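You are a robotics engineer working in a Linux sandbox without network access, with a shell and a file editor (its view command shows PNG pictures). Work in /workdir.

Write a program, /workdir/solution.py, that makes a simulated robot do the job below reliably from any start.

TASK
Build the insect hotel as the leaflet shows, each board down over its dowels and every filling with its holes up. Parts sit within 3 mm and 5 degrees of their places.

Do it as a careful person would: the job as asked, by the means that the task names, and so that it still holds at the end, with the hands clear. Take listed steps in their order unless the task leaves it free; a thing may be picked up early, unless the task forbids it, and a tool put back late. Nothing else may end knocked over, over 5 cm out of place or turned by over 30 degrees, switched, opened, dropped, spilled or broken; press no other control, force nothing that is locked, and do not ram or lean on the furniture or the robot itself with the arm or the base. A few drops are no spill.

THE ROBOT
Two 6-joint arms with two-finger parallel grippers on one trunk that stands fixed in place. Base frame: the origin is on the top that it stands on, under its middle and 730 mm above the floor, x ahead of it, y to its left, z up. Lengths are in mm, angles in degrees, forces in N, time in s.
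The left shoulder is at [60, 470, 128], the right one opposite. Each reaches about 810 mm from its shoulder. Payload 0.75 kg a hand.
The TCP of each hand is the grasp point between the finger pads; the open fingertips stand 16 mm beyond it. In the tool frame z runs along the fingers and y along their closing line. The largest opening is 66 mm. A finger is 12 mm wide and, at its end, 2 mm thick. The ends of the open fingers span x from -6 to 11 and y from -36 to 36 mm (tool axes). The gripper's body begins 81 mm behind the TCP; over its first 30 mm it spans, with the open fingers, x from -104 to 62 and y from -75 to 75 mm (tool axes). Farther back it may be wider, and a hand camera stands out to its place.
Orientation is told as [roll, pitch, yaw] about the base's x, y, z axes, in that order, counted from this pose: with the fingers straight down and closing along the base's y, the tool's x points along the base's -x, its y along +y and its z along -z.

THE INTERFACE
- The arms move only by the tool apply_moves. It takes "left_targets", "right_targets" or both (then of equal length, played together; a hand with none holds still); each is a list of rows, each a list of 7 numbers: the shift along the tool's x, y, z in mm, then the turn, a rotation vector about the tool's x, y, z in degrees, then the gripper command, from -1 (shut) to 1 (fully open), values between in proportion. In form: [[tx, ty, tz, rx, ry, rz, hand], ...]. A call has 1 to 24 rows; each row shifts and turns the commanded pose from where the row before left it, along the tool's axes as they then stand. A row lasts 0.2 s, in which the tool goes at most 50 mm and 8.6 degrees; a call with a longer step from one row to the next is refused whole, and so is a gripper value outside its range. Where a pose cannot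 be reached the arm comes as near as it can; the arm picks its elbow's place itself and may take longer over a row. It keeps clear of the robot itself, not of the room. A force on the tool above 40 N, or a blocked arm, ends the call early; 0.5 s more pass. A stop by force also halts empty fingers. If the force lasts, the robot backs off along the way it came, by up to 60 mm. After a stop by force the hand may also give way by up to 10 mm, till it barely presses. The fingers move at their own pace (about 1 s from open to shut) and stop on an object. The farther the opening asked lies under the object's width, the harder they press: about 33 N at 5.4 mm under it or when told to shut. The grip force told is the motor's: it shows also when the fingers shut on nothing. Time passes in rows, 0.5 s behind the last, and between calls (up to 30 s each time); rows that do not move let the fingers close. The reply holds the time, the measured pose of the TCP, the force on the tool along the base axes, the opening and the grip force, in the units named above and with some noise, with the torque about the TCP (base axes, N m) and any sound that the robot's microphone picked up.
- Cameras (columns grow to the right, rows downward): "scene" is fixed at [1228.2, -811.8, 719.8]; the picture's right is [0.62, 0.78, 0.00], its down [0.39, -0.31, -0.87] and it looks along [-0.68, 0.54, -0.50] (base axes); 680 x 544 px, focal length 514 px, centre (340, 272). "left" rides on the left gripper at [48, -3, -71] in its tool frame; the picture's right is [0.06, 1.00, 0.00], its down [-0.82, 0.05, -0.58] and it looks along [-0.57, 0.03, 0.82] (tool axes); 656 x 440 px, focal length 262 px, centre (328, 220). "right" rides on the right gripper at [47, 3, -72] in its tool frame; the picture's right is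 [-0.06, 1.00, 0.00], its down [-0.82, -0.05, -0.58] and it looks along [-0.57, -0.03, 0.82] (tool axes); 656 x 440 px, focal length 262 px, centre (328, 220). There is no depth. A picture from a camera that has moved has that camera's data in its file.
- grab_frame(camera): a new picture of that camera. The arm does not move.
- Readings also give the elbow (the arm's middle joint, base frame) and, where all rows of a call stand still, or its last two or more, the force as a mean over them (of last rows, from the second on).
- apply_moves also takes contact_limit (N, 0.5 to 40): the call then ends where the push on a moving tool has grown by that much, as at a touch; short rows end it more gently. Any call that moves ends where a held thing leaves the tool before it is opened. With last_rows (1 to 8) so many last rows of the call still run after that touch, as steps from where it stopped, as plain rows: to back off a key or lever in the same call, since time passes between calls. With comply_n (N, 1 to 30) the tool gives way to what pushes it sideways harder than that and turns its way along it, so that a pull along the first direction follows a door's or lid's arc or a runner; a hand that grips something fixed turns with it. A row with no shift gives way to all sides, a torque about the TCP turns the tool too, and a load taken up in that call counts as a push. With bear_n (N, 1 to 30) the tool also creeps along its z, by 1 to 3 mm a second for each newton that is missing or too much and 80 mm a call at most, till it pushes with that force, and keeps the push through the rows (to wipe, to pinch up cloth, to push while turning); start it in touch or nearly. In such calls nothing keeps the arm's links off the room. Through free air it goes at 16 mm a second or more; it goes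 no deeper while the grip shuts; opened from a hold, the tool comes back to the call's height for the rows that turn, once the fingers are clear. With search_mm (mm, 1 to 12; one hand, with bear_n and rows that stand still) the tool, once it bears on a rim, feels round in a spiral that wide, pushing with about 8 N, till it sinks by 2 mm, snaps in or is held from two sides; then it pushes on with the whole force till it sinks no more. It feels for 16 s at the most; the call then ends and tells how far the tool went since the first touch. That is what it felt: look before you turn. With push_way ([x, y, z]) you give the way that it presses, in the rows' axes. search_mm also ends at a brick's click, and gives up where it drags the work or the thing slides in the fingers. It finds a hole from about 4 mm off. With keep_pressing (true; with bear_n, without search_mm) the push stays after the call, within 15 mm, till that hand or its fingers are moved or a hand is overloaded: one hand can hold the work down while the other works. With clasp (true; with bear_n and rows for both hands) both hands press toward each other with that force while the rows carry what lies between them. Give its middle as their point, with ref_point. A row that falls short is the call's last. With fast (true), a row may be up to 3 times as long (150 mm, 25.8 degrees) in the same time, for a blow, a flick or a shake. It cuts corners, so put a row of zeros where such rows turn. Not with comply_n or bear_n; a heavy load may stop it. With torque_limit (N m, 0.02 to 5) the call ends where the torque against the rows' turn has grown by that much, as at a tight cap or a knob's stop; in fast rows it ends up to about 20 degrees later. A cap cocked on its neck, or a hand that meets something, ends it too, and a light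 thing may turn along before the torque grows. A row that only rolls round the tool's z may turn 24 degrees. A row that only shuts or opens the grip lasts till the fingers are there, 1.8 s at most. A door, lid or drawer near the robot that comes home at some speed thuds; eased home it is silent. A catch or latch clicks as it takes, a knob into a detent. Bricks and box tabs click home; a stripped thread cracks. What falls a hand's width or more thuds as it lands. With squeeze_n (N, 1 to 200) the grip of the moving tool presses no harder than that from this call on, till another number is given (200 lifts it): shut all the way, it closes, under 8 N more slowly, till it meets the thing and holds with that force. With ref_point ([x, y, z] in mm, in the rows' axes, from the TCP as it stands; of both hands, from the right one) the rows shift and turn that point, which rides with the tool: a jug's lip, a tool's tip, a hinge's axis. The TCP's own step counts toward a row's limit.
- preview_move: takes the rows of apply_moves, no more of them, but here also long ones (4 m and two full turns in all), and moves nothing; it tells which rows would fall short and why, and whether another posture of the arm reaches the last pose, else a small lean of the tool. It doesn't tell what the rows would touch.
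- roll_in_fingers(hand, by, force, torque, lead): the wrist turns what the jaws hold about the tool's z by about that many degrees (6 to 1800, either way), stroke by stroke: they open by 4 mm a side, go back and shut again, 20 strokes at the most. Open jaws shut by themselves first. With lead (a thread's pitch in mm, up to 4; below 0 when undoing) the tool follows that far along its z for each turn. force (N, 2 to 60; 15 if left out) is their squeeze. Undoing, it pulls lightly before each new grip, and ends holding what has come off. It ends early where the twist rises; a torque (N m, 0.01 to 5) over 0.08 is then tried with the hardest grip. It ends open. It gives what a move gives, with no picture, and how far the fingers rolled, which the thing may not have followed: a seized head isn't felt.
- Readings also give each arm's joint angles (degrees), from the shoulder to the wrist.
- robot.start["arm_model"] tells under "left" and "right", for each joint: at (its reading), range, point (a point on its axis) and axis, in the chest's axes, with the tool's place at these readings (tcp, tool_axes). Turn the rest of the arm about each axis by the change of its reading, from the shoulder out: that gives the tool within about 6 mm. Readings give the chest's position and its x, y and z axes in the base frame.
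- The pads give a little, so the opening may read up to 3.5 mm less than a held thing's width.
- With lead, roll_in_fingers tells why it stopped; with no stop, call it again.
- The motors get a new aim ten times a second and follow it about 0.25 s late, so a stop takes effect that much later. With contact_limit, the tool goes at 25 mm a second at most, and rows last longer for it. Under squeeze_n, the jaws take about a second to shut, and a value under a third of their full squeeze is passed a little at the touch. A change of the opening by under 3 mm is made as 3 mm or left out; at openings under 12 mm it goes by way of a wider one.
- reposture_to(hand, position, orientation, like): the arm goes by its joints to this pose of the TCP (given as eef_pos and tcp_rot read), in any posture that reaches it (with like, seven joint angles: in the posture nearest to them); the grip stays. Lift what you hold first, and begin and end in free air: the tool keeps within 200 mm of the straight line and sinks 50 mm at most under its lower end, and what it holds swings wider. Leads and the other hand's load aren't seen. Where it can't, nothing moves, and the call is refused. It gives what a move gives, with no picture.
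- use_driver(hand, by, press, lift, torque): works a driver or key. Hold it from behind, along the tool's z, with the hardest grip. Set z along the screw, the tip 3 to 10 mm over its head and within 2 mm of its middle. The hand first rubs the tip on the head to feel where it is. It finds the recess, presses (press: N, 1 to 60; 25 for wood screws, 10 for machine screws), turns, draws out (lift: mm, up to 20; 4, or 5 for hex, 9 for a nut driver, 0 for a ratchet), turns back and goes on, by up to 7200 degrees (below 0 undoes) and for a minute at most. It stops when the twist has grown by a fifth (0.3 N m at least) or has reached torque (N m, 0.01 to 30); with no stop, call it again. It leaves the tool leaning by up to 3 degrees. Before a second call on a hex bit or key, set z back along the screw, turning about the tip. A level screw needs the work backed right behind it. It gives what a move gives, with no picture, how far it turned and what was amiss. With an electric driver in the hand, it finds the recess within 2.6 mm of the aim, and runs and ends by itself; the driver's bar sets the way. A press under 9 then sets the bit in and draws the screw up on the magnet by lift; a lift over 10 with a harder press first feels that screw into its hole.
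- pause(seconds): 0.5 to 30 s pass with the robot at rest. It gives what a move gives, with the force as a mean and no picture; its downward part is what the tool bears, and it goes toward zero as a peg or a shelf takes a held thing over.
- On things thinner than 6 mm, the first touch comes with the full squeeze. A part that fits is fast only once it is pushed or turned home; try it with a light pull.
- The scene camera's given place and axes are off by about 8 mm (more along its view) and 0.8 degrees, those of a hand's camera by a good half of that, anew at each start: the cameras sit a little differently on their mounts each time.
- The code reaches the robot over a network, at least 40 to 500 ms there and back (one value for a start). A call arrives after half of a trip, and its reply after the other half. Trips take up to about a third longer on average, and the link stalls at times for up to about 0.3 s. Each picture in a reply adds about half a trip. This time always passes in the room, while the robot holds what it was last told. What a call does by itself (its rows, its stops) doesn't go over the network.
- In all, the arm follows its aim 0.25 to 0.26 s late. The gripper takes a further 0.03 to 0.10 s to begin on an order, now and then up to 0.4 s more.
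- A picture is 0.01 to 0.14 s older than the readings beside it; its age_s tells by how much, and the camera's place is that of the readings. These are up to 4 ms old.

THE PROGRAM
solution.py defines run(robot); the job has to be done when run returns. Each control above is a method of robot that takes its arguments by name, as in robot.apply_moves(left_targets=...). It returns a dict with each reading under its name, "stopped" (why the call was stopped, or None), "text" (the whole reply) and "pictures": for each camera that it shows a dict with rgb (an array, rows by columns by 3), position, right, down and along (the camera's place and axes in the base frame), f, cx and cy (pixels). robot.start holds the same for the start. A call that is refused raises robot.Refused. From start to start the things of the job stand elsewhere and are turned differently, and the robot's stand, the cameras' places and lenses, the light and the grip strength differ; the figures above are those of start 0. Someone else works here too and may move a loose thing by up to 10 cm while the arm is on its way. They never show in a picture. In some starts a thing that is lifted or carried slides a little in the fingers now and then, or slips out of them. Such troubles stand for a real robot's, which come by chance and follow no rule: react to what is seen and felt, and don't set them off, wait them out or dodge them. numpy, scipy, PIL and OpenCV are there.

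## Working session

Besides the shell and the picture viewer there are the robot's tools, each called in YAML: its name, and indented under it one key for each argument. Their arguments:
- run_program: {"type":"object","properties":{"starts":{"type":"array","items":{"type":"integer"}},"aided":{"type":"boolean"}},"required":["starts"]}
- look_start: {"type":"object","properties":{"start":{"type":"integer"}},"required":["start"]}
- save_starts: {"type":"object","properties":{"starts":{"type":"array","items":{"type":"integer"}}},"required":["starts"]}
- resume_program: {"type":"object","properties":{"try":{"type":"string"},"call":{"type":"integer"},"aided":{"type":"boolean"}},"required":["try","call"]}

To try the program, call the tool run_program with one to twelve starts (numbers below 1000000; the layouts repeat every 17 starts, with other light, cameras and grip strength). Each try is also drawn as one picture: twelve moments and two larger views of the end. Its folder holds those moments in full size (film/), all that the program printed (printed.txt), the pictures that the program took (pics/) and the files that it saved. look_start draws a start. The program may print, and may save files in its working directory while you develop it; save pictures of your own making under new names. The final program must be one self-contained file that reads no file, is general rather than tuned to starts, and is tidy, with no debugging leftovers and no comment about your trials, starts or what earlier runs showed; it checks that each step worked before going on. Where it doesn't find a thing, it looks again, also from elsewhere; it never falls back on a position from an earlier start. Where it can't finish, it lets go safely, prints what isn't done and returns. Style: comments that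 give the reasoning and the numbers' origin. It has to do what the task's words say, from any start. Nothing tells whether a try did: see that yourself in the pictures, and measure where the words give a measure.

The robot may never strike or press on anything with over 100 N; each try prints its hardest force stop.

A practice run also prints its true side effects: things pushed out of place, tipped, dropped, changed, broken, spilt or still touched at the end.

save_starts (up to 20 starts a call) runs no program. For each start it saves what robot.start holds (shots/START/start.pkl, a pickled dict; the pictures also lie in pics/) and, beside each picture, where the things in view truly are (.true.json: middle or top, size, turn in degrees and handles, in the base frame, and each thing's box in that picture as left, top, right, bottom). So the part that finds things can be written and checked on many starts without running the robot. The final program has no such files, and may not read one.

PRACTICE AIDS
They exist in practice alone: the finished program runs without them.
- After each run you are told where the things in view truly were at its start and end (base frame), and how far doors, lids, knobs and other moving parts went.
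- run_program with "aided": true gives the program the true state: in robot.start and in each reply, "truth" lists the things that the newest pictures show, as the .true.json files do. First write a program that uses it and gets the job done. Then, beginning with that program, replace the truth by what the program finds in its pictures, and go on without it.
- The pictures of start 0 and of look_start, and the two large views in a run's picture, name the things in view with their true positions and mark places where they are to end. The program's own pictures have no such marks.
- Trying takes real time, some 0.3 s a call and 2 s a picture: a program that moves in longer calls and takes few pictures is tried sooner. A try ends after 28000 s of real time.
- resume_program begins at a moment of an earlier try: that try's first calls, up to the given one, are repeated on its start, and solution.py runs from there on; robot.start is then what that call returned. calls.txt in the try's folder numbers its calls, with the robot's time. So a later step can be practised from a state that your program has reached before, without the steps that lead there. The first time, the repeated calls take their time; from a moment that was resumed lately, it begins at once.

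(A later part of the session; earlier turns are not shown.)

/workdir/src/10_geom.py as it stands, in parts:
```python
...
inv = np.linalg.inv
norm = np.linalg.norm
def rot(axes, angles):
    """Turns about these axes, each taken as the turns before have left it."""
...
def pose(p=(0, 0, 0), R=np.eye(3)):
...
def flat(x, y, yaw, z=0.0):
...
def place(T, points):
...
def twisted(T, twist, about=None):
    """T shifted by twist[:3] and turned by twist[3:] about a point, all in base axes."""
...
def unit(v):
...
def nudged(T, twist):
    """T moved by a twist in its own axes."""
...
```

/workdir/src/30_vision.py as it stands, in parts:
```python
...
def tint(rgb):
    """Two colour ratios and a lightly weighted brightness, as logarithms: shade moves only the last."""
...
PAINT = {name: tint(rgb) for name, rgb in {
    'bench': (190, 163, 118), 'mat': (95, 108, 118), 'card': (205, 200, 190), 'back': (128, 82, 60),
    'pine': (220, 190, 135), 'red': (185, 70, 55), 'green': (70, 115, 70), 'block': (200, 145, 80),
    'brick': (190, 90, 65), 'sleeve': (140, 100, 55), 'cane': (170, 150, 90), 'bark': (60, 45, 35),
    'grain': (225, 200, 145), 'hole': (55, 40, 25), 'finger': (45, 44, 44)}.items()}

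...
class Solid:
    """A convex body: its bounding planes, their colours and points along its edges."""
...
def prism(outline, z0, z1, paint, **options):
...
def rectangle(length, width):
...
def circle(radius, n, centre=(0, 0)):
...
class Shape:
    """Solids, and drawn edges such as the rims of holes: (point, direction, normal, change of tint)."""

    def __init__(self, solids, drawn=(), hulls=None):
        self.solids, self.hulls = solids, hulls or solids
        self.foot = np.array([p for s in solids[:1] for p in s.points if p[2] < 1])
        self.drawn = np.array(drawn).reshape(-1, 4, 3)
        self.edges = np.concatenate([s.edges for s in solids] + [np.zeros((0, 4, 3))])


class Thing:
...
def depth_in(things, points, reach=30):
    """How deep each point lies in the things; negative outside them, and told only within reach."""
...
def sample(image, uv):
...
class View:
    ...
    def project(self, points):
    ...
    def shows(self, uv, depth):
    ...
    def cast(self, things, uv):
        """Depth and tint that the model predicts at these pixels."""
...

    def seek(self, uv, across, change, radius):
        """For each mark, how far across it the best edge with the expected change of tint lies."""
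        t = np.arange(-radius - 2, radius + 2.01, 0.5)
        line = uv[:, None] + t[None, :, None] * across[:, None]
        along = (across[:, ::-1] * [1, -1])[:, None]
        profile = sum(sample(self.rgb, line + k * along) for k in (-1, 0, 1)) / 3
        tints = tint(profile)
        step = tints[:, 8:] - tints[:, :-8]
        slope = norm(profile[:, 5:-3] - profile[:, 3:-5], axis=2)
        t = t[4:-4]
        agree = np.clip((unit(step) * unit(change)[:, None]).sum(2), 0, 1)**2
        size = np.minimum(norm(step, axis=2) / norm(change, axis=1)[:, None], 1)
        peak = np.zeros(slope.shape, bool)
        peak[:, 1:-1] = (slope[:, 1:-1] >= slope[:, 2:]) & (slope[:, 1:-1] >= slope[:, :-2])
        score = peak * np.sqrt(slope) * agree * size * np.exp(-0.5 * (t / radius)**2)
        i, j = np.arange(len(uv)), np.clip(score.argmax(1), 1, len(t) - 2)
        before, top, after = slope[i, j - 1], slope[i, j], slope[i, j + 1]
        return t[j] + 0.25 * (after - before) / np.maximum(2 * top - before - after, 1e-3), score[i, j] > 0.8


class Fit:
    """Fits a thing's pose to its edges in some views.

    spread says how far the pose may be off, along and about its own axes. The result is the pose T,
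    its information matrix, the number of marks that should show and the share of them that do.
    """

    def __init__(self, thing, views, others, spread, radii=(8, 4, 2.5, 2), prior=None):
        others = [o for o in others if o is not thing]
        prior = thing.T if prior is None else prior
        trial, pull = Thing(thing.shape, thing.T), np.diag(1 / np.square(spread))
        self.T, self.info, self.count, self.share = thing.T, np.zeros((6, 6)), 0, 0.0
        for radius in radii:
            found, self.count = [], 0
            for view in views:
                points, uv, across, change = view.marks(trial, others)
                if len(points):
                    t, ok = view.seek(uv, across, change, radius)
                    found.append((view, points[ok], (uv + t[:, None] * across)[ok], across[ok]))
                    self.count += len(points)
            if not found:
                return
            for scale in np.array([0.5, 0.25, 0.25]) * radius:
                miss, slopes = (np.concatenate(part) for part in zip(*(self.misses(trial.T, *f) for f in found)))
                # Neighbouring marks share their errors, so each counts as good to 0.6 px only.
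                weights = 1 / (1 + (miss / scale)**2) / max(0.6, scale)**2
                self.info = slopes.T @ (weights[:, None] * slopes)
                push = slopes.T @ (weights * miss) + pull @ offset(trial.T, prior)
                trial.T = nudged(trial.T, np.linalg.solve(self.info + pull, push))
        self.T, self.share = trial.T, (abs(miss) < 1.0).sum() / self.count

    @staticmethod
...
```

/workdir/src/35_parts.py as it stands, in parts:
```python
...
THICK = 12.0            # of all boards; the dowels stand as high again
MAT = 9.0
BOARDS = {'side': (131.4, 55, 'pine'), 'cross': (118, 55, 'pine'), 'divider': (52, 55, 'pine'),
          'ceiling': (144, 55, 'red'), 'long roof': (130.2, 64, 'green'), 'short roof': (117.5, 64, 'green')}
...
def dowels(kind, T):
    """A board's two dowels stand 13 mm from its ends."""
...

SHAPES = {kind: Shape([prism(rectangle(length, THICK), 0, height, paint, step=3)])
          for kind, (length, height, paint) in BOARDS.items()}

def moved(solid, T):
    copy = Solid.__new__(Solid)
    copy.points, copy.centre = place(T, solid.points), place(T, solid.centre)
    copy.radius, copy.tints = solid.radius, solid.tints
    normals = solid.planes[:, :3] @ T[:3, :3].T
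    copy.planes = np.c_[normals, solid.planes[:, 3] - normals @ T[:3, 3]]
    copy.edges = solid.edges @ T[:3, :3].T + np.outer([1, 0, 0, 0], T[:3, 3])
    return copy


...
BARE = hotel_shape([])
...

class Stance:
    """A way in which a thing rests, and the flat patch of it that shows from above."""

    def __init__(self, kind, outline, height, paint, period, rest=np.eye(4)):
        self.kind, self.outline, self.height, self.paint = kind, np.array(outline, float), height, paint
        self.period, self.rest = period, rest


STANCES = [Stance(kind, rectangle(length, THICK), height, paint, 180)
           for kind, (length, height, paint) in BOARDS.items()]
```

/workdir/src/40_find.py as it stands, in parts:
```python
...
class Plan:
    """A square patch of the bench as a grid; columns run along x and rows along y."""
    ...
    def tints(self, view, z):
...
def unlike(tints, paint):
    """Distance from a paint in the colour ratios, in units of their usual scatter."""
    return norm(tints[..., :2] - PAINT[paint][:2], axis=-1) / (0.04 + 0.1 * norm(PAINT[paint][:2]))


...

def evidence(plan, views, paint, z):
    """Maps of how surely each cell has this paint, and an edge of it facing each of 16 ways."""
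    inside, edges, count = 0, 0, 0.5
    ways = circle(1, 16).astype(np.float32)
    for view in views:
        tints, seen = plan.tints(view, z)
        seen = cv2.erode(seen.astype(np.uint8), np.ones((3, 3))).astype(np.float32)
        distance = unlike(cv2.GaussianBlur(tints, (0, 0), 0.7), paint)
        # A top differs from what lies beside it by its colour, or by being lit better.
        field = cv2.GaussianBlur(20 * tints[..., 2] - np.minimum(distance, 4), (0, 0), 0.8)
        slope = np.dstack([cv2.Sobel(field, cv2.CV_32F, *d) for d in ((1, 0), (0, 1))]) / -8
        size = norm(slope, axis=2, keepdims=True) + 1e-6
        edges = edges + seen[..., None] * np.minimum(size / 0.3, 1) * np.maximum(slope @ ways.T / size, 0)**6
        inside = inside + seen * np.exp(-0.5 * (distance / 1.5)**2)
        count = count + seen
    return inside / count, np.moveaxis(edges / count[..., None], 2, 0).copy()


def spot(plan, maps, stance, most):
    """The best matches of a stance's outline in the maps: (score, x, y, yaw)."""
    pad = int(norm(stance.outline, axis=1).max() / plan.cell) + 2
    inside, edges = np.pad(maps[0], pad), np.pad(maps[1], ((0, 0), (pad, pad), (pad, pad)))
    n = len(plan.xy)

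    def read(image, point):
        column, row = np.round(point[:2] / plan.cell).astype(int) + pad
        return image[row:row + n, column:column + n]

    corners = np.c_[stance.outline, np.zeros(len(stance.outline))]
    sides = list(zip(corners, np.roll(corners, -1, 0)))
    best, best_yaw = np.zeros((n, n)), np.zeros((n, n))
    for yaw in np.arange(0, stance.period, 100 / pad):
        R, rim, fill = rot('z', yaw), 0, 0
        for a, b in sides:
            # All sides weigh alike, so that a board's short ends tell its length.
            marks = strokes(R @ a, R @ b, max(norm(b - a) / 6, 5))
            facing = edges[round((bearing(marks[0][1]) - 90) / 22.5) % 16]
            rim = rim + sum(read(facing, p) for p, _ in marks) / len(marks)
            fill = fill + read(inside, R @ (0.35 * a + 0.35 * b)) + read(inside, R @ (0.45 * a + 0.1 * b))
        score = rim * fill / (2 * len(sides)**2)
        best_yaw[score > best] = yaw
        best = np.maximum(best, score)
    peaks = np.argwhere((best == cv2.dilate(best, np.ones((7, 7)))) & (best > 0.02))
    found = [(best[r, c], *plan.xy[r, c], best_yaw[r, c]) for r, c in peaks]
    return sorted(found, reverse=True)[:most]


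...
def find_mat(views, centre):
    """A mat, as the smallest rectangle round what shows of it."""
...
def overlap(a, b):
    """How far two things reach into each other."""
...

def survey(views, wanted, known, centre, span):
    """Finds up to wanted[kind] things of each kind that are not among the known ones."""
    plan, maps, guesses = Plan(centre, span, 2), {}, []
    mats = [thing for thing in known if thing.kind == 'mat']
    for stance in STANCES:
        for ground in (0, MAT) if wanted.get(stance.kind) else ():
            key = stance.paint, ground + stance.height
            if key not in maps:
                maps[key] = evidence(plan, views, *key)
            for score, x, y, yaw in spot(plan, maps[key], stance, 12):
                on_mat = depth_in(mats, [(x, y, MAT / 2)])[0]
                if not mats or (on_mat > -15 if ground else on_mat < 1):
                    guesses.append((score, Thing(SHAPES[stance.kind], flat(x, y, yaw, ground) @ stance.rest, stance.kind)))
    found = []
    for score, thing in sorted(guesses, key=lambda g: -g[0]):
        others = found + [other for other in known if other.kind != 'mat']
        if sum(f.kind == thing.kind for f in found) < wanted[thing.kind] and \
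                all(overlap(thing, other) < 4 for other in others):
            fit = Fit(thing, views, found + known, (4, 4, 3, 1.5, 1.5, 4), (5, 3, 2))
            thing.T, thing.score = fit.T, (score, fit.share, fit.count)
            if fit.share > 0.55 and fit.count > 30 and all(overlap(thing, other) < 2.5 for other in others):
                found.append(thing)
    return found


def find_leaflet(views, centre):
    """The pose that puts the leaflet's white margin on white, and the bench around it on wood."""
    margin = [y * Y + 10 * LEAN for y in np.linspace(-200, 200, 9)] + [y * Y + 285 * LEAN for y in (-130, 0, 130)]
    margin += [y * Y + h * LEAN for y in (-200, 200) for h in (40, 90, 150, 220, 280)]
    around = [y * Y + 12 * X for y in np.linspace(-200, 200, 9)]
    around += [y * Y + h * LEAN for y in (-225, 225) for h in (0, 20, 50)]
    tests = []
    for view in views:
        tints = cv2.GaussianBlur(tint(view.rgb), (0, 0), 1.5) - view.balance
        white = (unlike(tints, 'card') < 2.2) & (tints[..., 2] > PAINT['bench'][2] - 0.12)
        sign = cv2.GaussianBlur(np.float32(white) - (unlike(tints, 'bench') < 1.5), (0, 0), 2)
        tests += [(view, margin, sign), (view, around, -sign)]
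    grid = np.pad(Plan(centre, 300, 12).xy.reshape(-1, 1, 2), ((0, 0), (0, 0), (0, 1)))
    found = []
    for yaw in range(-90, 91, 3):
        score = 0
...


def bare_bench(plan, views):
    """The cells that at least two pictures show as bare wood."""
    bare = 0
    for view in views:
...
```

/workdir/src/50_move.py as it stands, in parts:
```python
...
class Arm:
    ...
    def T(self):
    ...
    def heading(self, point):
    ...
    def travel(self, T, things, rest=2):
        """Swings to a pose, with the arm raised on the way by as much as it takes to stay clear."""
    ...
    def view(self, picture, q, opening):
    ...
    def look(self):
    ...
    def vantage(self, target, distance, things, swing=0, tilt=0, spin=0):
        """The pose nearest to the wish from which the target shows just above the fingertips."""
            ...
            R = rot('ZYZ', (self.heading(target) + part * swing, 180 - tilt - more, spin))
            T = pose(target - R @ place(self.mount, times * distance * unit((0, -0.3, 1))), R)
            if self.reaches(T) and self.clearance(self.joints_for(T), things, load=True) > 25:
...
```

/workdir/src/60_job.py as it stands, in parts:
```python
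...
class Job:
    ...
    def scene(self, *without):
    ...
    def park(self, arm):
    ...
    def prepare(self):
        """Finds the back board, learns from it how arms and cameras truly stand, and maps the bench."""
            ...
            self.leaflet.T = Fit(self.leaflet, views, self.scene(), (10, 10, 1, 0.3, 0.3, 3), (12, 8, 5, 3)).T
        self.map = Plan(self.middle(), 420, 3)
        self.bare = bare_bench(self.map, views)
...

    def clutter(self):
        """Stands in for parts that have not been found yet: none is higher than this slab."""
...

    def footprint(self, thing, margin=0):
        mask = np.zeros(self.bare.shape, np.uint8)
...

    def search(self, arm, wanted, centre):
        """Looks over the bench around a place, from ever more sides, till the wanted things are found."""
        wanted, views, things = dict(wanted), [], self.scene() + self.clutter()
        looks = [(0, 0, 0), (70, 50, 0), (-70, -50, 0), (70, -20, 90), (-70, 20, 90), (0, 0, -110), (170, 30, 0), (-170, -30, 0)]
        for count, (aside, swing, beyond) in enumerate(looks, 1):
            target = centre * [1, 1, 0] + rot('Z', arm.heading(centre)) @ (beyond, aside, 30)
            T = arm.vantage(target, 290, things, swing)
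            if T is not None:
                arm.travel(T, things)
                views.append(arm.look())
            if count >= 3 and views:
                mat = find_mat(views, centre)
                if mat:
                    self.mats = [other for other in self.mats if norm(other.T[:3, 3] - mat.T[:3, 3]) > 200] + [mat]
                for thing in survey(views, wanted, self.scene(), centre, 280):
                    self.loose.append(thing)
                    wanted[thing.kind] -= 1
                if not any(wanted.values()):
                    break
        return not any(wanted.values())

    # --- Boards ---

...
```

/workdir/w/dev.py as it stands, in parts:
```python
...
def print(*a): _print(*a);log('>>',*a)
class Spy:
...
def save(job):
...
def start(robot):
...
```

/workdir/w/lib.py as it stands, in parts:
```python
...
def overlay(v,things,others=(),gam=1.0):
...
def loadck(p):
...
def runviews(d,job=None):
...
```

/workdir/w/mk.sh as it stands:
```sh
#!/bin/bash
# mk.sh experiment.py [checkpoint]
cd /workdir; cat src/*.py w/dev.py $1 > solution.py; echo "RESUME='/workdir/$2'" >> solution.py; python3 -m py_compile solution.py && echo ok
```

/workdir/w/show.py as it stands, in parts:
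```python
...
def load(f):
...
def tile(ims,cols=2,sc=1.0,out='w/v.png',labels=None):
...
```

View /workdir/w/v.png

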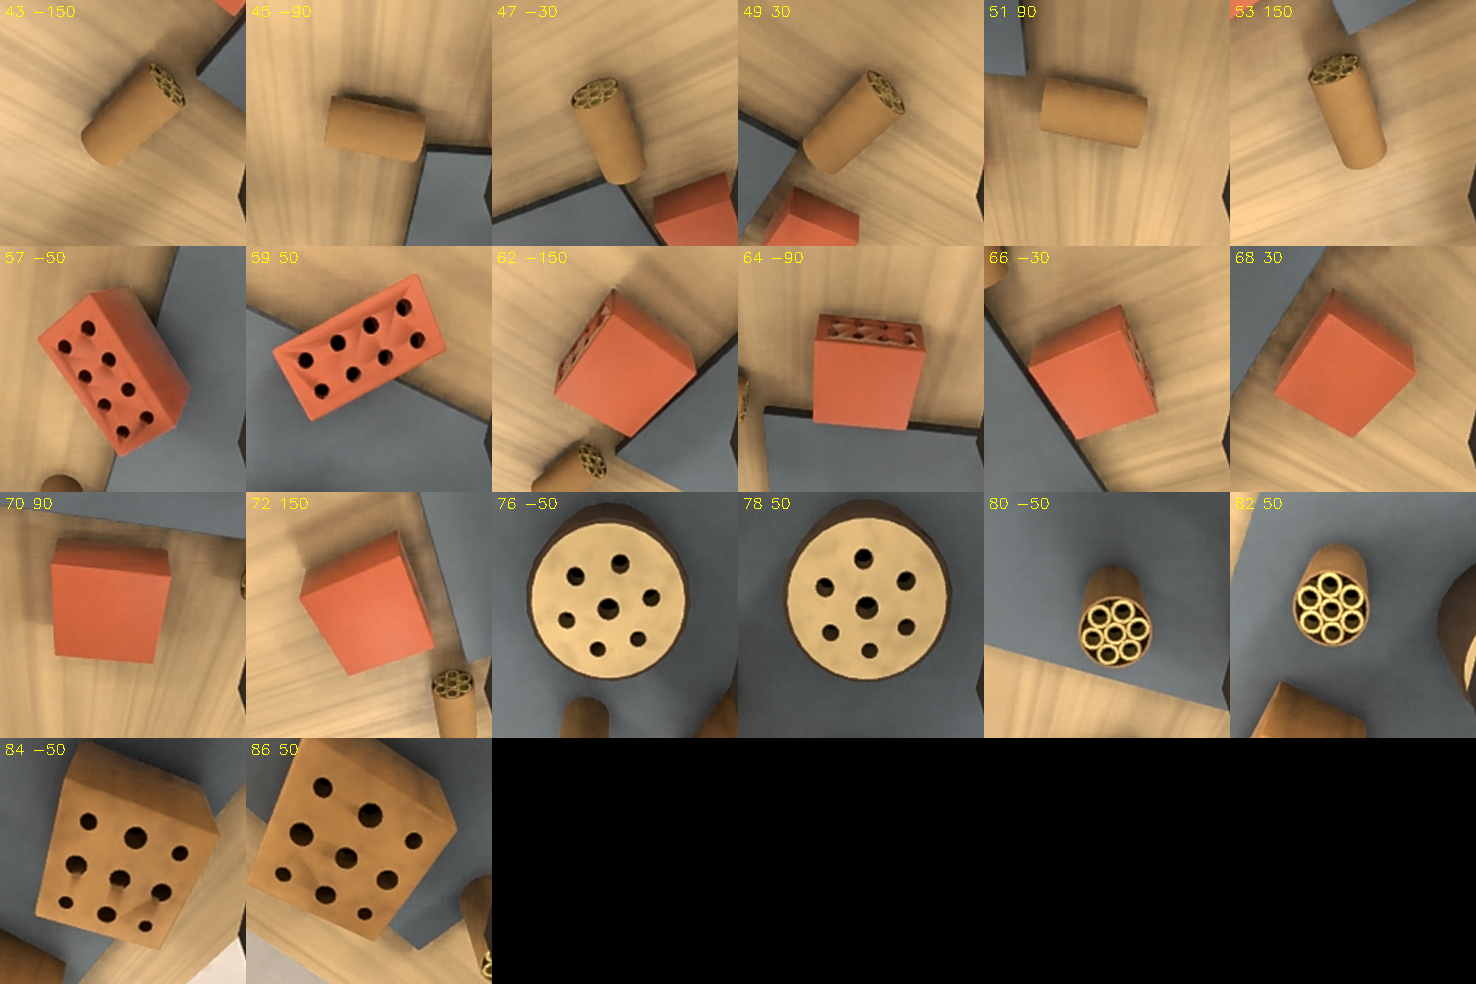

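```bash
cd /workdir; cat > w/t6.py <<'E'
exec(open('/workdir/w/lib.py').read())
d='runs/013_start15';job=loadck(d+'/ck0086.pk');V=runviews(d,job);print(list(V))
mat=find_mat([V[n] for n in V if 33<n<43],job.places[1]);print(mat.T[:3,3],mat.shape.foot)
def holes(v,T,z=50,ext=30):
    g=np.arange(-ext,ext,0.1);xy=np.dstack(np.meshgrid(g,g));uv,_=v.project(place(T,np.dstack([xy,np.full(xy.shape[:2],z)])));im=sample(v.rgb,uv)
    m=(im[...,0]<0.5*np.percentile(im[...,0],70)).astype('u1');n,l,st,c=cv2.connectedComponentsWithStats(m)
    print([(*(c[i]*0.1-ext).round(1).tolist(),round(float(np.sqrt(st[i,4]/np.pi)*.1),1)) for i in range(1,n) if 300<st[i,4]<9000])
    print('paint',(im[m==0][:,None]).reshape(-1,3)[::7].mean(0),np.median(tint(im[200:400,200:400]).reshape(-1,3),0)-v.balance);return im.astype('u1')
PAINT['brick']=tint((200,95,65));ims=[]
for kind,sz,c,yaw,ns in (('block',(53,53),(608,259),-3,(84,86)),('brick',(53,26),(380,296),-40,(57,59))):
    S=Shape([prism(rectangle(*sz),0,50,kind,step=3)])
    best=None
    for dx in (-8,0,8):
      for dy in (-8,0,8):
       for r in ((0,0),(15,0),(-15,0)):
        f=Fit(Thing(S,nudged(flat(c[0]+dx,c[1]+dy,yaw,9),np.r_[0,0,0,r[0],0,0])),[V[n] for n in ns],[mat],(8,8,8,8,8,8),(14,8,4,2.5,2))
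        if best is None or f.share>best.share: best=f
    print(kind,best.share,best.count,best.T[:3,3],best.T[:3,2])
    for n in ns: ims.append(holes(V[n],best.T))
for r in (25,26,27,28):
    S=Shape([prism(circle(r,24),0,50,'bark',top='grain')]);S.edges=S.edges[S.edges[:,0,2]>49.9]
    f=Fit(Thing(S,flat(508,304.5,0,9)),[V[76],V[78]],[mat],(8,8,8,.1,.1,.1),(14,8,4,2.5,2));print(r,f.share,f.T[:3,3])
    if r==26: ims+=[holes(V[n],f.T) for n in (76,78)]
S=Shape([prism(circle(13,16),0,50,'sleeve',top='cane')])
f=Fit(Thing(S,flat(520,237,0,9)),[V[80],V[82]],[mat],(8,8,3,.1,.1,.1),(14,8,4,2.5,2));print(f.share,f.T[:3,3]);ims+=[holes(V[n],f.T) for n in (80,82)]
show.tile([cv2.resize(i,(328,328),interpolation=cv2.INTER_AREA) for i in ims],4,1,out='w/v2.png')
show.tile([V[n].rgb.astype('u1') for n in V if 33<n<43],3,0.667)
a,b=np.array(Image.open('w/v.png')),np.array(Image.open('w/v2.png'));w=min(a.shape[1],b.shape[1]);Image.fromarray(np.r_[a[:,:w],b[:,:w]]).save('w/v.png')
E
python3 w/t6.py
```

```text
[3, 7, 11, 13, 15, 17, 19, 21, 24, 26, 28, 30, 32, 34, 37, 39, 41, 43, 45, 47, 49, 51, 53, 57, 59, 62, 64, 66, 68, 70, 72, 76, 78, 80, 82, 84, 86]
[522.02 314.31   0.  ] [[ 132.52  128.29    0.  ]
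 [-132.52  128.29    0.  ]
 [-132.52 -128.29    0.  ]
 [ 132.52 -128.29    0.  ]]
block 1.0 64 [612.25 245.07   2.98] [-0.  0.  1.]
[(-0.5, -16.9, 3.3), (-17.2, -16.8, 2.2), (16.0, -16.8, 2.1), (-17.4, -0.0, 2.9), (16.2, -0.3, 3.2), (-0.6, 0.1, 2.9), (-0.5, 16.1, 3.4), (-17.1, 16.0, 2.4), (16.2, 16.0, 2.3)]
paint [185.88 138.74  87.43] [0.26 0.45 1.54]
[(-24.8, 28.1, 3.7)]
paint [182.26 146.52 103.19] [0.16 0.29 1.56]
brick 0.7848101265822784 158 [390.52 289.76   5.8 ] [-0.27  0.01  0.96]
[(27.2, -17.1, 1.5), (-18.3, -5.6, 2.3), (-6.2, -5.6, 2.2), (5.9, -5.6, 2.2), (18.1, -5.6, 2.3), (-18.3, 5.5, 2.3), (6.0, 5.4, 2.4), (-6.2, 5.5, 2.3), (18.1, 5.5, 2.3)]
paint [159.89 104.31  72.87] [0.6  0.35 1.41]
[(18.9, -20.5, 3.6), (-20.1, -5.6, 2.4), (4.1, -5.5, 2.4), (-8.0, -5.5, 2.4), (16.2, -5.4, 2.4), (-20.2, 5.6, 2.4), (-8.0, 5.5, 2.3), (4.1, 5.5, 2.3), (16.2, 5.6, 2.3), (27.4, 28.0, 2.6)]
paint [156.09 105.67  78.12] [0.6  0.35 1.41]
25 0.5104166666666666 [503.73 305.29  11.94]
26 0.5833333333333334 [504.55 305.08   9.94]
[(3.4, -14.0, 2.7), (-10.2, -8.3, 2.7), (15.1, -4.9, 2.7), (1.5, 0.7, 3.5), (-12.2, 6.3, 2.8), (13.1, 9.7, 2.8), (-0.5, 15.3, 2.8)]
paint [190.39 158.93 108.75] [0.14 0.36 1.58]
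[(1.1, -14.4, 2.8), (-12.5, -8.8, 2.8), (12.8, -5.4, 2.8), (-0.8, 0.2, 3.6), (-14.5, 5.8, 2.8), (10.9, 9.2, 2.8), (-2.8, 14.8, 2.8)]
paint [182.58 151.29 101.72] [0.14 0.36 1.56]
27 0.7708333333333334 [505.08 305.14   7.66]
28 0.6458333333333334 [505.64 305.23   4.53]
0.7375 [522.99 230.28   7.66]
[(5.3, -10.2, 1.2), (-5.5, -9.9, 1.3), (-0.2, -8.6, 2.2), (6.7, -4.5, 1.9), (-7.5, -4.1, 1.8), (11.1, -1.0, 1.4), (0.1, -0.6, 2.3), (-10.7, -0.1, 1.3), (7.2, 3.3, 2.2), (-6.8, 3.8, 2.2), (0.4, 7.6, 2.3), (5.9, 8.6, 1.3), (-4.9, 8.9, 1.2), (-5.3, 21.4, 3.2)]
paint [116.25 107.42  90.93] [0.15 0.53 1.43]
[(3.6, -9.4, 1.2), (-2.8, -8.0, 1.6), (4.1, -4.1, 1.4), (-9.5, -3.8, 1.8), (-2.5, -0.1, 1.6), (-12.3, 0.4, 1.2), (9.2, -0.1, 1.1), (4.6, 4.0, 1.5), (-9.1, 4.1, 1.8), (-2.0, 7.7, 1.6), (4.1, 9.3, 1.2), (-6.8, 9.9, 1.2), (29.7, 21.3, 1.0)]
paint [97.13 95.11 86.69] [0.15 0.52 1.44]
```

View /workdir/w/v.png

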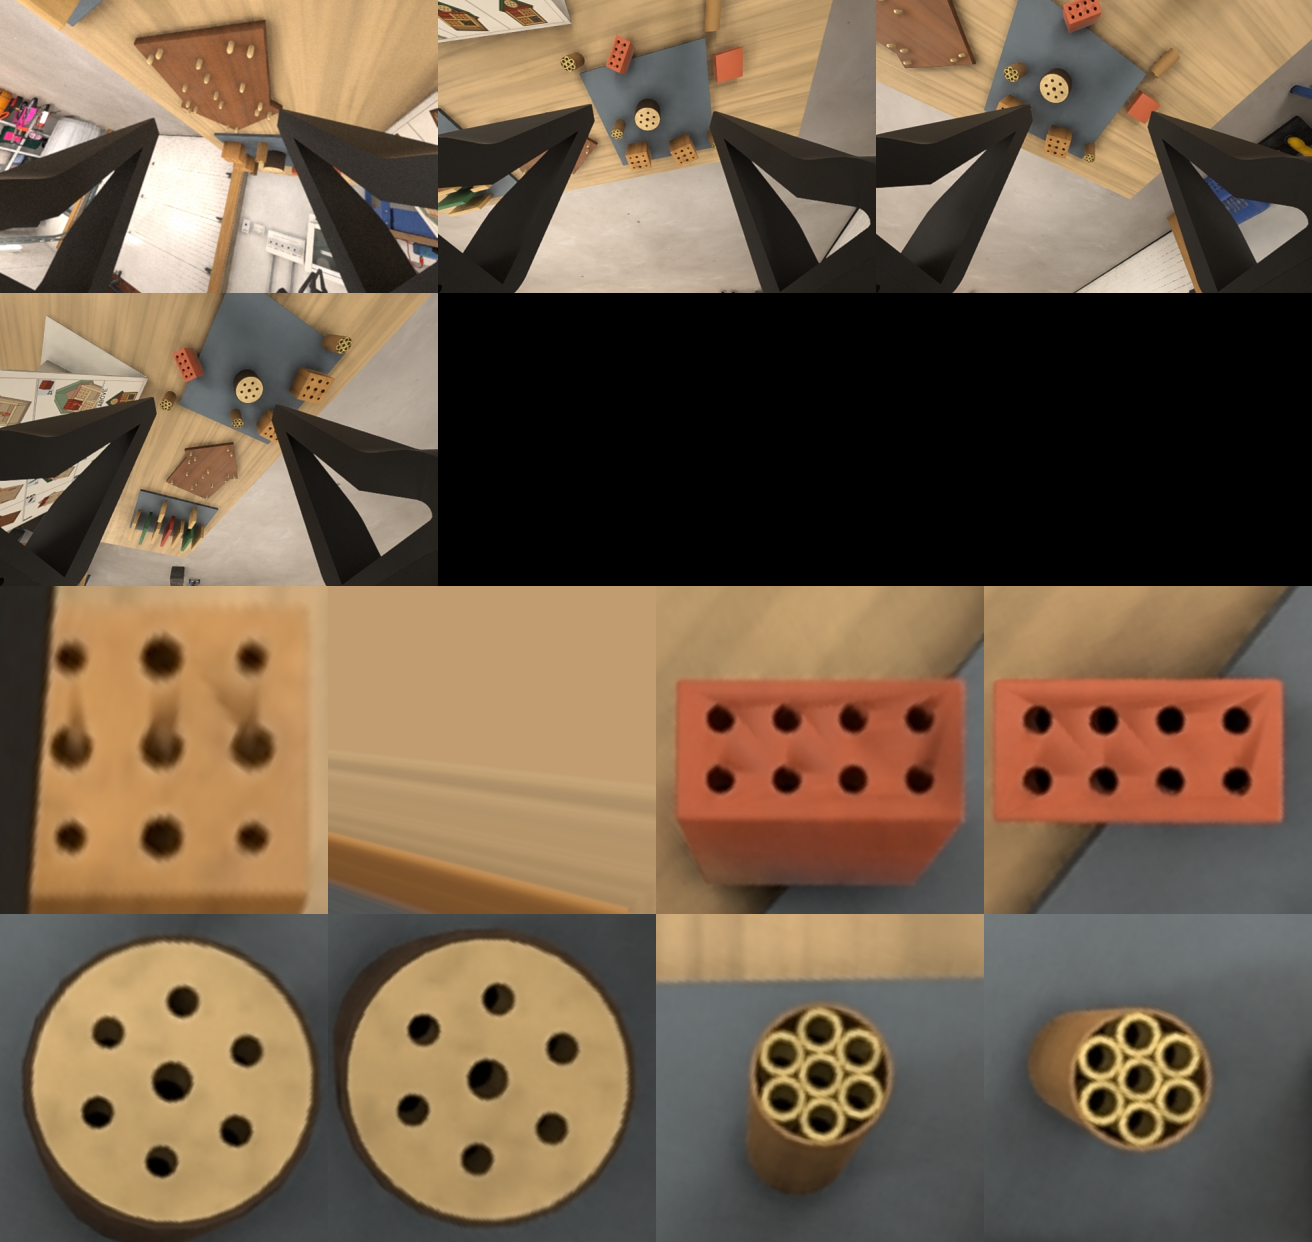

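```bash
cd /workdir
python3 - <<'E'
p='/workdir/src/35_parts.py';s=open(p).read()
a=s.index("SHAPES = {kind");b=s.index("def moved")
s=s[:a]+'''def grid(xs, ys, z):
    return [(x, y, z) for x in xs for y in ys]


SIZES = {kind: np.array([length, THICK, height]) for kind, (length, height, _) in BOARDS.items()}
SIZES.update(block=np.array([53.0, 53, 50]), brick=np.array([53.0, 26, 50]),
             reeds=np.array([26.0, 26, 50]), log=np.array([54.0, 54, 50]))
ROUND = ('reeds', 'log')
SHAPES = {kind: Shape([prism(rectangle(length, THICK), 0, height, paint, step=3)],
                      holes=np.c_[dowels(kind, np.eye(4)), [0, 0]])
          for kind, (length, height, paint) in BOARDS.items()}
SHAPES.update(
    block=Shape([prism(rectangle(53, 53), 0, 50, 'block', step=3)], holes=grid((-16.5, 0, 16.5), (-16.5, 0, 16.5), 50)),
    brick=Shape([prism(rectangle(53, 26), 0, 50, 'brick', step=3)], holes=grid((-18.2, -6.1, 6.1, 18.2), (-5.5, 5.5), 50)),
    reeds=Shape([prism(circle(13, 20), 0, 50, 'sleeve', top='cane', step=3)]),
    # The log's bark is 1 mm thick, so its bright top is a little smaller than the log.
    log=Shape([Solid([(*p, z) for r, z in ((27, 0), (27, 48), (26, 50)) for p in circle(r, 32)], 'bark', 'grain', 3.5)],
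              holes=[(0, 0, 50)]))


'''+s[b:]
a=s.index("class Stance")
s=s[:a]+'''class Stance:
    """A way in which a part rests: the patch of it that shows from above, and the poses that look so."""

    def __init__(self, kind, R):
        size, solid = SIZES[kind], SHAPES[kind].solids[0]
        length, width, height = abs(R @ size)
        self.kind, self.upright = kind, R[2, 2] > 0.5
        self.outline, self.height, self.period = rectangle(length, width), height, 180
        self.tint = solid.tints[(solid.planes[:, :3] @ R[2]).argmax()]
        if kind in ROUND and self.upright:
            self.outline, self.period = circle(length / 2, 12), 1
        elif kind in ROUND:
            self.height = height / 2
        rest = pose(height / 2 * Z - R @ (size[2] / 2 * Z), R)
        if self.upright:
            self.rests = [rest, pose(height * Z, rot('X', 180))]
        else:
            self.rests = [flat(0, 0, yaw) @ rest for yaw in range(0, 360, 90 if abs(length - width) < 5 else 180)]


STANCES = [Stance(kind, R) for kind, size in SIZES.items()
           for R in [np.eye(3), rot('YZ', (90, 90)), rot('Y', 90)][:2 if size[0] == size[1] else 3]]
'''
open(p,'w').write(s)

p='/workdir/src/30_vision.py';s=open(p).read()
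s=s.replace('''    """Solids, and drawn edges such as the rims of holes: (point, direction, normal, change of tint)."""

    def __init__(self, solids, drawn=(), hulls=None):
        self.solids, self.hulls = solids, hulls or solids
''','''    """Solids, the middles of holes in a top or bottom, and drawn edges: (point, direction, normal, change of tint)."""

    def __init__(self, solids, drawn=(), hulls=None, holes=()):
        self.solids, self.hulls, self.holes = solids, hulls or solids, np.reshape(holes, (-1, 3))
''')
s=s.replace('''    def seek(self''','''    def holes(self, thing, others):
        """For each hole that should show, whether it is darker than the face around it."""
        holes = thing.shape.holes
        facing = unit(place(inv(thing.T), self.T[:3, 3]) - holes)[:, 2] * np.where(holes[:, 2] > 1, 1, -1)
        ring = np.pad(np.r_[circle(1.5, 4), circle(5.3, 8)], ((0, 0), (0, 1)))
        uv, depth = self.project(place(thing.T, holes[:, None] + ring))
        # A hole has to be some pixels across to be told.
        keep = self.shows(uv, depth).all(1) & (5 * facing * self.f / np.maximum(depth[:, 0], 1) > 1.8)
        if not keep.any():
            return np.zeros(0, bool)
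        light = np.sort(sample(self.rgb, uv[keep]).sum(2)[:, :4])[:, 0], sample(self.rgb, uv[keep]).sum(2)[:, 4:]
        free = self.cast(others, uv[keep, 0])[0] > depth[keep, 0] - 1
        return (light[0] < 0.75 * np.median(light[1], 1))[free]

    def seek(self''')
s=s.replace('''        self.T, self.info, self.count, self.share = thing.T, np.zeros((6, 6)), 0, 0.0
''','''        self.T, self.info, self.count, self.share = thing.T, np.zeros((6, 6)), 0, 0.0
        self.found = np.zeros((0, 3))
''')
s=s.replace('''        self.T, self.share = trial.T, (abs(miss) < 1.0).sum() / self.count
''','''        self.found = np.concatenate([points for _, points, *_ in found])[abs(miss) < 1.0]
        self.T, self.share = trial.T, len(self.found) / self.count
''')
s=s.replace("""its information matrix, the number of marks that should show and the share of them that do.""","""its information matrix, the number of marks that should show, those found and their share.""")
s=s.replace("""'block': (200, 145, 80),
    'brick': (190, 90, 65), 'sleeve': (140, 100, 55), 'cane': (170, 150, 90), 'bark': (60, 45, 35),
    'grain': (225, 200, 145), 'hole': (55, 40, 25), 'finger'""","""'block': (200, 150, 93),
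    'brick': (195, 104, 72), 'sleeve': (175, 131, 80), 'cane': (135, 115, 68), 'bark': (65, 50, 38),
    'grain': (222, 192, 133), 'finger'""")
open(p,'w').write(s)

p='/workdir/src/40_find.py';s=open(p).read()
s=s.replace('''    return norm(tints[..., :2] - PAINT[paint][:2], axis=-1) / (0.04 + 0.1 * norm(PAINT[paint][:2]))
''','''    ratios = (PAINT[paint] if isinstance(paint, str) else paint)[:2]
    return norm(tints[..., :2] - ratios, axis=-1) / (0.04 + 0.1 * norm(ratios))
''')
s=s.replace('''def evidence(plan, views, paint, z):
    """Maps of how surely each cell has this paint, and an edge of it facing each of 16 ways."""
    inside, edges, count = 0, 0, 0.5
''','''def evidence(plan, views, stance, ground):
    """Maps of how surely each cell has the colour of this top, and an edge of it facing each of 16 ways."""
    paint, z, inside, edges, count = stance.tint, ground + stance.height, 0, 0, 0.5
    # A flat top is lit better than what lies beside it; the other tops are darker than the bench.
    light = 20 if stance.kind not in ROUND or paint[2] > PAINT['bench'][2] else -10
''')
s=s.replace('''        # A top differs from what lies beside it by its colour, or by being lit better.
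        field = cv2.GaussianBlur(20 * tints''','''        field = cv2.GaussianBlur(light * tints''')
a=s.index("def survey");b=s.index("def find_leaflet")
s=s[:a]+'''class Reading:
    """One explanation of what stands at a place, judged in each picture by its edges and its holes."""

    def __init__(self, kind, T, views, others):
        self.thing = thing = Thing(SHAPES[kind], T, kind)
        lean = 1.5 if kind in BOARDS else 5
        thing.T = Fit(thing, views, others, (4, 4, 3, lean, lean, 4), (5, 3, 2)).T
        # The cameras' places are a little off, each in its own way.
        fits = [Fit(thing, [view], others, (1, 1, 1, 0.3, 0.3, 0.3), (3, 2)) for view in views]
        found = np.concatenate([fit.found for fit in fits])
        self.count = sum(fit.count for fit in fits)
        self.share = len(found) / max(self.count, 1)
        self.holes = np.concatenate([view.holes(thing, others) for view in views])
        self.worth = 2 * len(found) - self.count + 10 * (2 * self.holes.sum() - len(self.holes))
        # Boards of a kind differ in nothing but their length, so both ends have to show.
        self.whole = all((found[:, 0] * end > 0.45 * SIZES[kind][0]).sum() > 3 for end in (1, -1)) or kind not in BOARDS
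        self.good = self.share > 0.6 and self.count > 25 and self.whole


def readings(stance, T, views, others):
    """The best explanation by a stance: any way round, and if need be leaning, as on a mat's edge."""
    def best(poses):
        return max((Reading(stance.kind, P, views, others) for P in poses), key=lambda reading: reading.worth)
    reading = best([T @ stance.rests[0]])
    if stance.upright and stance.kind not in BOARDS and 0.3 < reading.share < 0.85:
        top = place(T, stance.height * Z)
        leaning = best([twisted(T, np.r_[0, 0, 0, T[:3, :2] @ way, ], top) for way in circle(14, 4)])
        reading = max(reading, leaning, key=lambda r: r.worth)
    if reading.share > 0.35 and len(SHAPES[stance.kind].holes) and not (len(reading.holes) and reading.holes.all()):
        base = reading.thing.T @ inv(stance.rests[0])
        reading = max(reading, best([base @ rest for rest in stance.rests[1:]]), key=lambda r: r.worth)
    return reading


def survey(views, wanted, known, centre, span):
    """Finds up to wanted[kind] parts of each kind that are not among the known things."""
    plan, maps, guesses = Plan(centre, span, 2), {}, []
    mats = [thing for thing in known if thing.kind == 'mat']
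    solid = [thing for thing in known if thing.kind != 'mat']
    for stance in STANCES:
        for ground in (0, MAT) if wanted.get(stance.kind) else ():
            key = tuple(stance.tint), ground + stance.height
            if key not in maps:
                maps[key] = evidence(plan, views, stance, ground)
            for score, x, y, yaw in spot(plan, maps[key], stance, 8):
                on_mat = depth_in(mats, [(x, y, MAT / 2)])[0] > 0 or depth_in(mats, place(
                    flat(x, y, yaw), np.c_[stance.outline, [MAT / 2] * len(stance.outline)])).mean() > 0
                if not mats or on_mat == (ground > 0):
                    T = flat(x, y, yaw, ground)
                    guesses.append((score, stance, T, Thing(SHAPES[stance.kind], T @ stance.rests[0])))
    guesses.sort(key=lambda guess: -guess[0])
    found = []
    while guesses:
        # The best guess competes with those that would take its place.
        first = guesses[0]
        rivals = [g for g in guesses if g[0] > 0.5 * first[0] and overlap(g[3], first[3]) > 4][:5]
        guesses = [g for g in guesses[1:] if all(g is not rival for rival in rivals)]
        options = [readings(stance, T, views, found + known) for _, stance, T, _ in rivals]
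        options = [r for r in options if r.good and all(overlap(r.thing, other) < 2.5 for other in found + solid)]
        if options:
            reading = max(options, key=lambda r: r.worth)
            found.append(reading.thing)
            reading.thing.score = (first[0], reading.share, reading.count, reading.worth)
            guesses = [g for g in guesses if overlap(g[3], reading.thing) < 4]
        if all(sum(thing.kind == kind for thing in found) >= n for kind, n in wanted.items()):
            break
    return found


'''+s[b:]
s=s.replace("(best > 0.02))","(best > 0.04))")
open(p,'w').write(s)
E
cat >> w/lib.py <<'E'
def truth(s):
    L=json.load(open(f'/workdir/shots/{s%17}/pics/000_scene.true.json'));return L if isinstance(L,list) else L['things']
BW={'side':2,'cross':2,'divider':2,'ceiling':1,'long roof':1,'short roof':1};FW=dict(block=2,brick=2,reeds=4,log=1)
def tell(found,s):
    L=truth(s)
    for t in found:
        c=place(t.T,SIZES[t.kind][2]/2*Z);m=min(L,key=lambda l:norm(l['centre']-c));d=c-m['centre']
        print(f"  {t.kind:10s}",c.round(),'tilt',round(np.degrees(np.arccos(t.T[2,2]))),np.round(t.score,2),(m['name'],d.round().tolist(),m['tilt']) if norm(d)<30 else '-')
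E
cat > w/t7.py <<'E'
exec(open('/workdir/w/lib.py').read())
d='runs/013_start15';job=loadck(d+'/ck0086.pk');V=runviews(d,job);vs=[V[n] for n in (37,39,41)]
sets=[(15,vs,job.places[1],FW,[job.hotel])]
for s in (1,2):
    D=pickle.load(open(f'w/V{s}.pk','rb'));L=truth(s)
    c=np.mean([t['centre'] for t in L if 'nest' in t['name'] or 'reed' in t['name']],0)
    sets.append((s,[v for n,sd,v in D[0] if 'fill' in n],c,FW,[Thing(BARE,D[1],'hotel')]))
job=loadck('runs/012_start2/ck0046.pk');V=runviews('runs/012_start2',job)
sets.append((2,[V[n] for n in (32,34,36,42)],job.places[0],BW,[Thing(BARE,job.hotel.T,'hotel')]))
ims=[]
for s,vs,c,W,known in sets:
    t0=time.time();mat=find_mat(vs,c);F=survey(vs,W,known+[mat],c,260);print(s,len(F),round(time.time()-t0,1));tell(F,s)
    ims+=[overlay(v,F,[mat])[:300,100:556] for v in vs[:3]]
show.tile(ims,3,1)
E
python3 w/t7.py
```

```text
15 9 3.7
  log        [504. 307.  37.] tilt 0 [  0.57   0.98 362.   376.  ] -
  brick      [384. 291.  29.] tilt 16 [  0.55   0.95 321.   497.  ] ('clay nest brick', [4.0, -5.0, -3.0], 16)
  brick      [452. 488.  19.] tilt 94 [  0.51   0.82 241.   153.  ] ('clay nest brick', [4.0, -5.0, 6.0], 90)
  block      [622. 366.  32.] tilt 1 [  0.37   0.97 329.   581.  ] ('drilled nest block', [5.0, -7.0, -2.0], 0)
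  reeds      [523. 231.  32.] tilt 0 [  0.33   0.88 162.   122.  ] ('reed bundle', [3.0, -6.0, -2.0], 0)
  reeds      [362. 464.  17.] tilt 88 [  0.32   0.64 100.    28.  ] ('reed bundle', [5.0, -6.0, 4.0], 90)
  block      [612. 252.  32.] tilt 1 [  0.31   0.98 178.   272.  ] ('drilled nest block', [4.0, -7.0, -2.0], 0)
  reeds      [606. 444.  36.] tilt 0 [  0.28   0.92 146.   122.  ] -
  reeds      [369. 197.  19.] tilt 2 [  0.25   0.92 100.    84.  ] -
1 9 3.8
  log        [436. 221.  34.] tilt 1 [  0.53   0.98 362.   374.  ] -
  brick      [618. 270.  32.] tilt 1 [  0.46   0.88 263.   439.  ] ('clay nest brick', [-5.0, 6.0, -2.0], 0)
  reeds      [346. 265.  12.] tilt 89 [  0.43   0.74 180.    88.  ] ('reed bundle', [-6.0, 4.0, -1.0], 90)
  block      [535.  79.  27.] tilt 12 [  0.4    0.92 313.   353.  ] ('drilled nest block', [-3.0, 4.0, -4.0], 11)
  reeds      [392. 386.  12.] tilt 89 [  0.36   0.83 178.   118.  ] -
  block      [536. 336.  31.] tilt 1 [  0.36   0.93 337.   531.  ] ('drilled nest block', [-6.0, 5.0, -3.0], 0)
  reeds      [337. 200.  25.] tilt 6 [  0.32   0.72 112.    50.  ] -
  brick      [639. 354.  32.] tilt 1 [  0.3    0.94 197.   283.  ] ('clay nest brick', [-7.0, 7.0, -2.0], 0)
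  reeds      [542. 165.  33.] tilt 1 [  0.28   0.87 108.    80.  ] ('reed bundle', [-4.0, 5.0, -1.0], 0)
2 9 3.4
  log        [561. 214.  36.] tilt 0 [  0.61   0.98 318.   334.  ] -
  brick      [532. 305.  35.] tilt 1 [  0.54   0.89 273.   375.  ] ('clay nest brick', [-14.0, 4.0, 1.0], 0)
  reeds      [484. 340.  13.] tilt 90 [  0.43   0.78 142.    80.  ] -
  brick      [709. 222.  35.] tilt 2 [  0.42   0.85 289.   231.  ] ('clay nest brick', [-13.0, 6.0, 1.0], 0)
  block      [652.  71.  30.] tilt 170 [  0.35   0.89 280.   216.  ] ('drilled nest block', [-12.0, 6.0, -1.0], 9)
  reeds      [672. 171.  36.] tilt 0 [  0.34   0.88 182.   140.  ] ('reed bundle', [-14.0, 6.0, 2.0], 0)
  reeds      [550.  23.  28.] tilt 1 [  0.32   0.91 128.   106.  ] ('reed bundle', [-13.0, 7.0, 3.0], 0)
  block      [671. 283.  35.] tilt 1 [  0.27   0.91 267.   341.  ] ('drilled nest block', [-13.0, 6.0, 1.0], 0)
  reeds      [577. 368.  35.] tilt 1 [ 0.23  0.91 94.   78.  ] -
2 8 8.0
  cross      [ 138. -189.   35.] tilt 0 [  0.46   0.98 326.   314.  ] ('hotel cross board', [-7.0, 2.0, -2.0], 0)
  divider    [236. -97.  33.] tilt 1 [  0.46   0.9  308.   244.  ] ('hotel divider', [-6.0, 4.0, -4.0], 0)
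  side       [ 192. -253.   34.] tilt 1 [  0.4    0.91 298.   242.  ] ('hotel side board', [-6.0, 3.0, -3.0], 0)
  long roof  [ 112. -156.   39.] tilt 1 [  0.38   0.78 304.   172.  ] ('long roof board', [-6.0, 3.0, -2.0], 0)
  short roof [ 219. -286.   38.] tilt 0 [  0.36   0.94 304.   268.  ] ('short roof board', [-6.0, 3.0, -3.0], 0)
  cross      [ 246. -319.   34.] tilt 0 [  0.35   0.95 275.   245.  ] ('hotel cross board', [-5.0, 2.0, -3.0], 0)
  ceiling    [ 165. -221.   34.] tilt 0 [  0.34   0.97 405.   379.  ] ('hotel ceiling board', [-6.0, 3.0, -3.0], 0)
  side       [  85. -123.   33.] tilt 2 [  0.32   0.9  219.   175.  ] ('hotel side board', [-7.0, 3.0, -4.0], 0)
```

```bash
cd /workdir; python3 - <<'E'
p='/workdir/src/40_find.py';s=open(p).read()
s=s.replace("best([base @ rest for rest in stance.rests[1:]])","best([base @ rest for rest in stance.rests])")
s=s[:s.index("def bare_bench")].rstrip()+"\n"
open(p,'w').write(s)
p='/workdir/src/50_move.py';s=open(p).read()
s=s.replace("unit((0, -0.3, 1))","unit((0, -0.25, 1))")
open(p,'w').write(s)
p='/workdir/src/60_job.py';s=open(p).read()
a=s.index("        self.map = Plan(");b=s.index("    def clutter")
s=s[:a]+"\n"+s[b:]
a=s.index("    def footprint");b=s.index("    # --- Boards")
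s=s[:a]+'''    def search(self, arm, wanted, centre):
        """Looks over the bench around a place, from ever more sides, till the wanted parts are found."""
        views, found, things = [], [], self.scene() + self.clutter()
        looks = [(0, 0, -30), (50, 45, 0), (-50, -45, 0), (0, 0, 80), (110, 0, -110), (-110, 0, -110),
                 (130, 20, 60), (-130, -20, 60)]
        for count, (aside, swing, beyond) in enumerate(looks, 1):
            target = centre * [1, 1, 0] + rot('Z', arm.heading(centre)) @ (beyond, aside, 30)
            T = arm.vantage(target, 360, things, swing)
            if T is not None:
                arm.travel(T, things)
                views.append(arm.look())
            if count >= 4 and views:
                mat = find_mat(views, centre)
                if mat:
                    self.mats = [other for other in self.mats if norm(other.T[:3, 3] - mat.T[:3, 3]) > 200] + [mat]
                found = survey(views, wanted, self.scene(), mat.T[:3, 3] if mat else centre, 260)
                if all(sum(thing.kind == kind for thing in found) >= n for kind, n in wanted.items()):
                    break
        self.loose += found

'''+s[b:]
open(p,'w').write(s)
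E
cat > w/e3.py <<'E'
BW={'side':2,'cross':2,'divider':2,'ceiling':1,'long roof':1,'short roof':1};FW=dict(block=2,brick=2,reeds=4,log=1)
def run(robot):
    job,new=start(robot)
    job.prepare();job.n=[Spy.n]
    job.search(job.right,BW,job.places[0]);job.n.append(Spy.n);job.park(job.right)
    job.search(job.left,FW,job.places[1]);job.n.append(Spy.n);job.park(job.left);save(job)
    print(len(job.loose),job.n)
E
w/mk.sh w/e3.py
```

```text
ok
```

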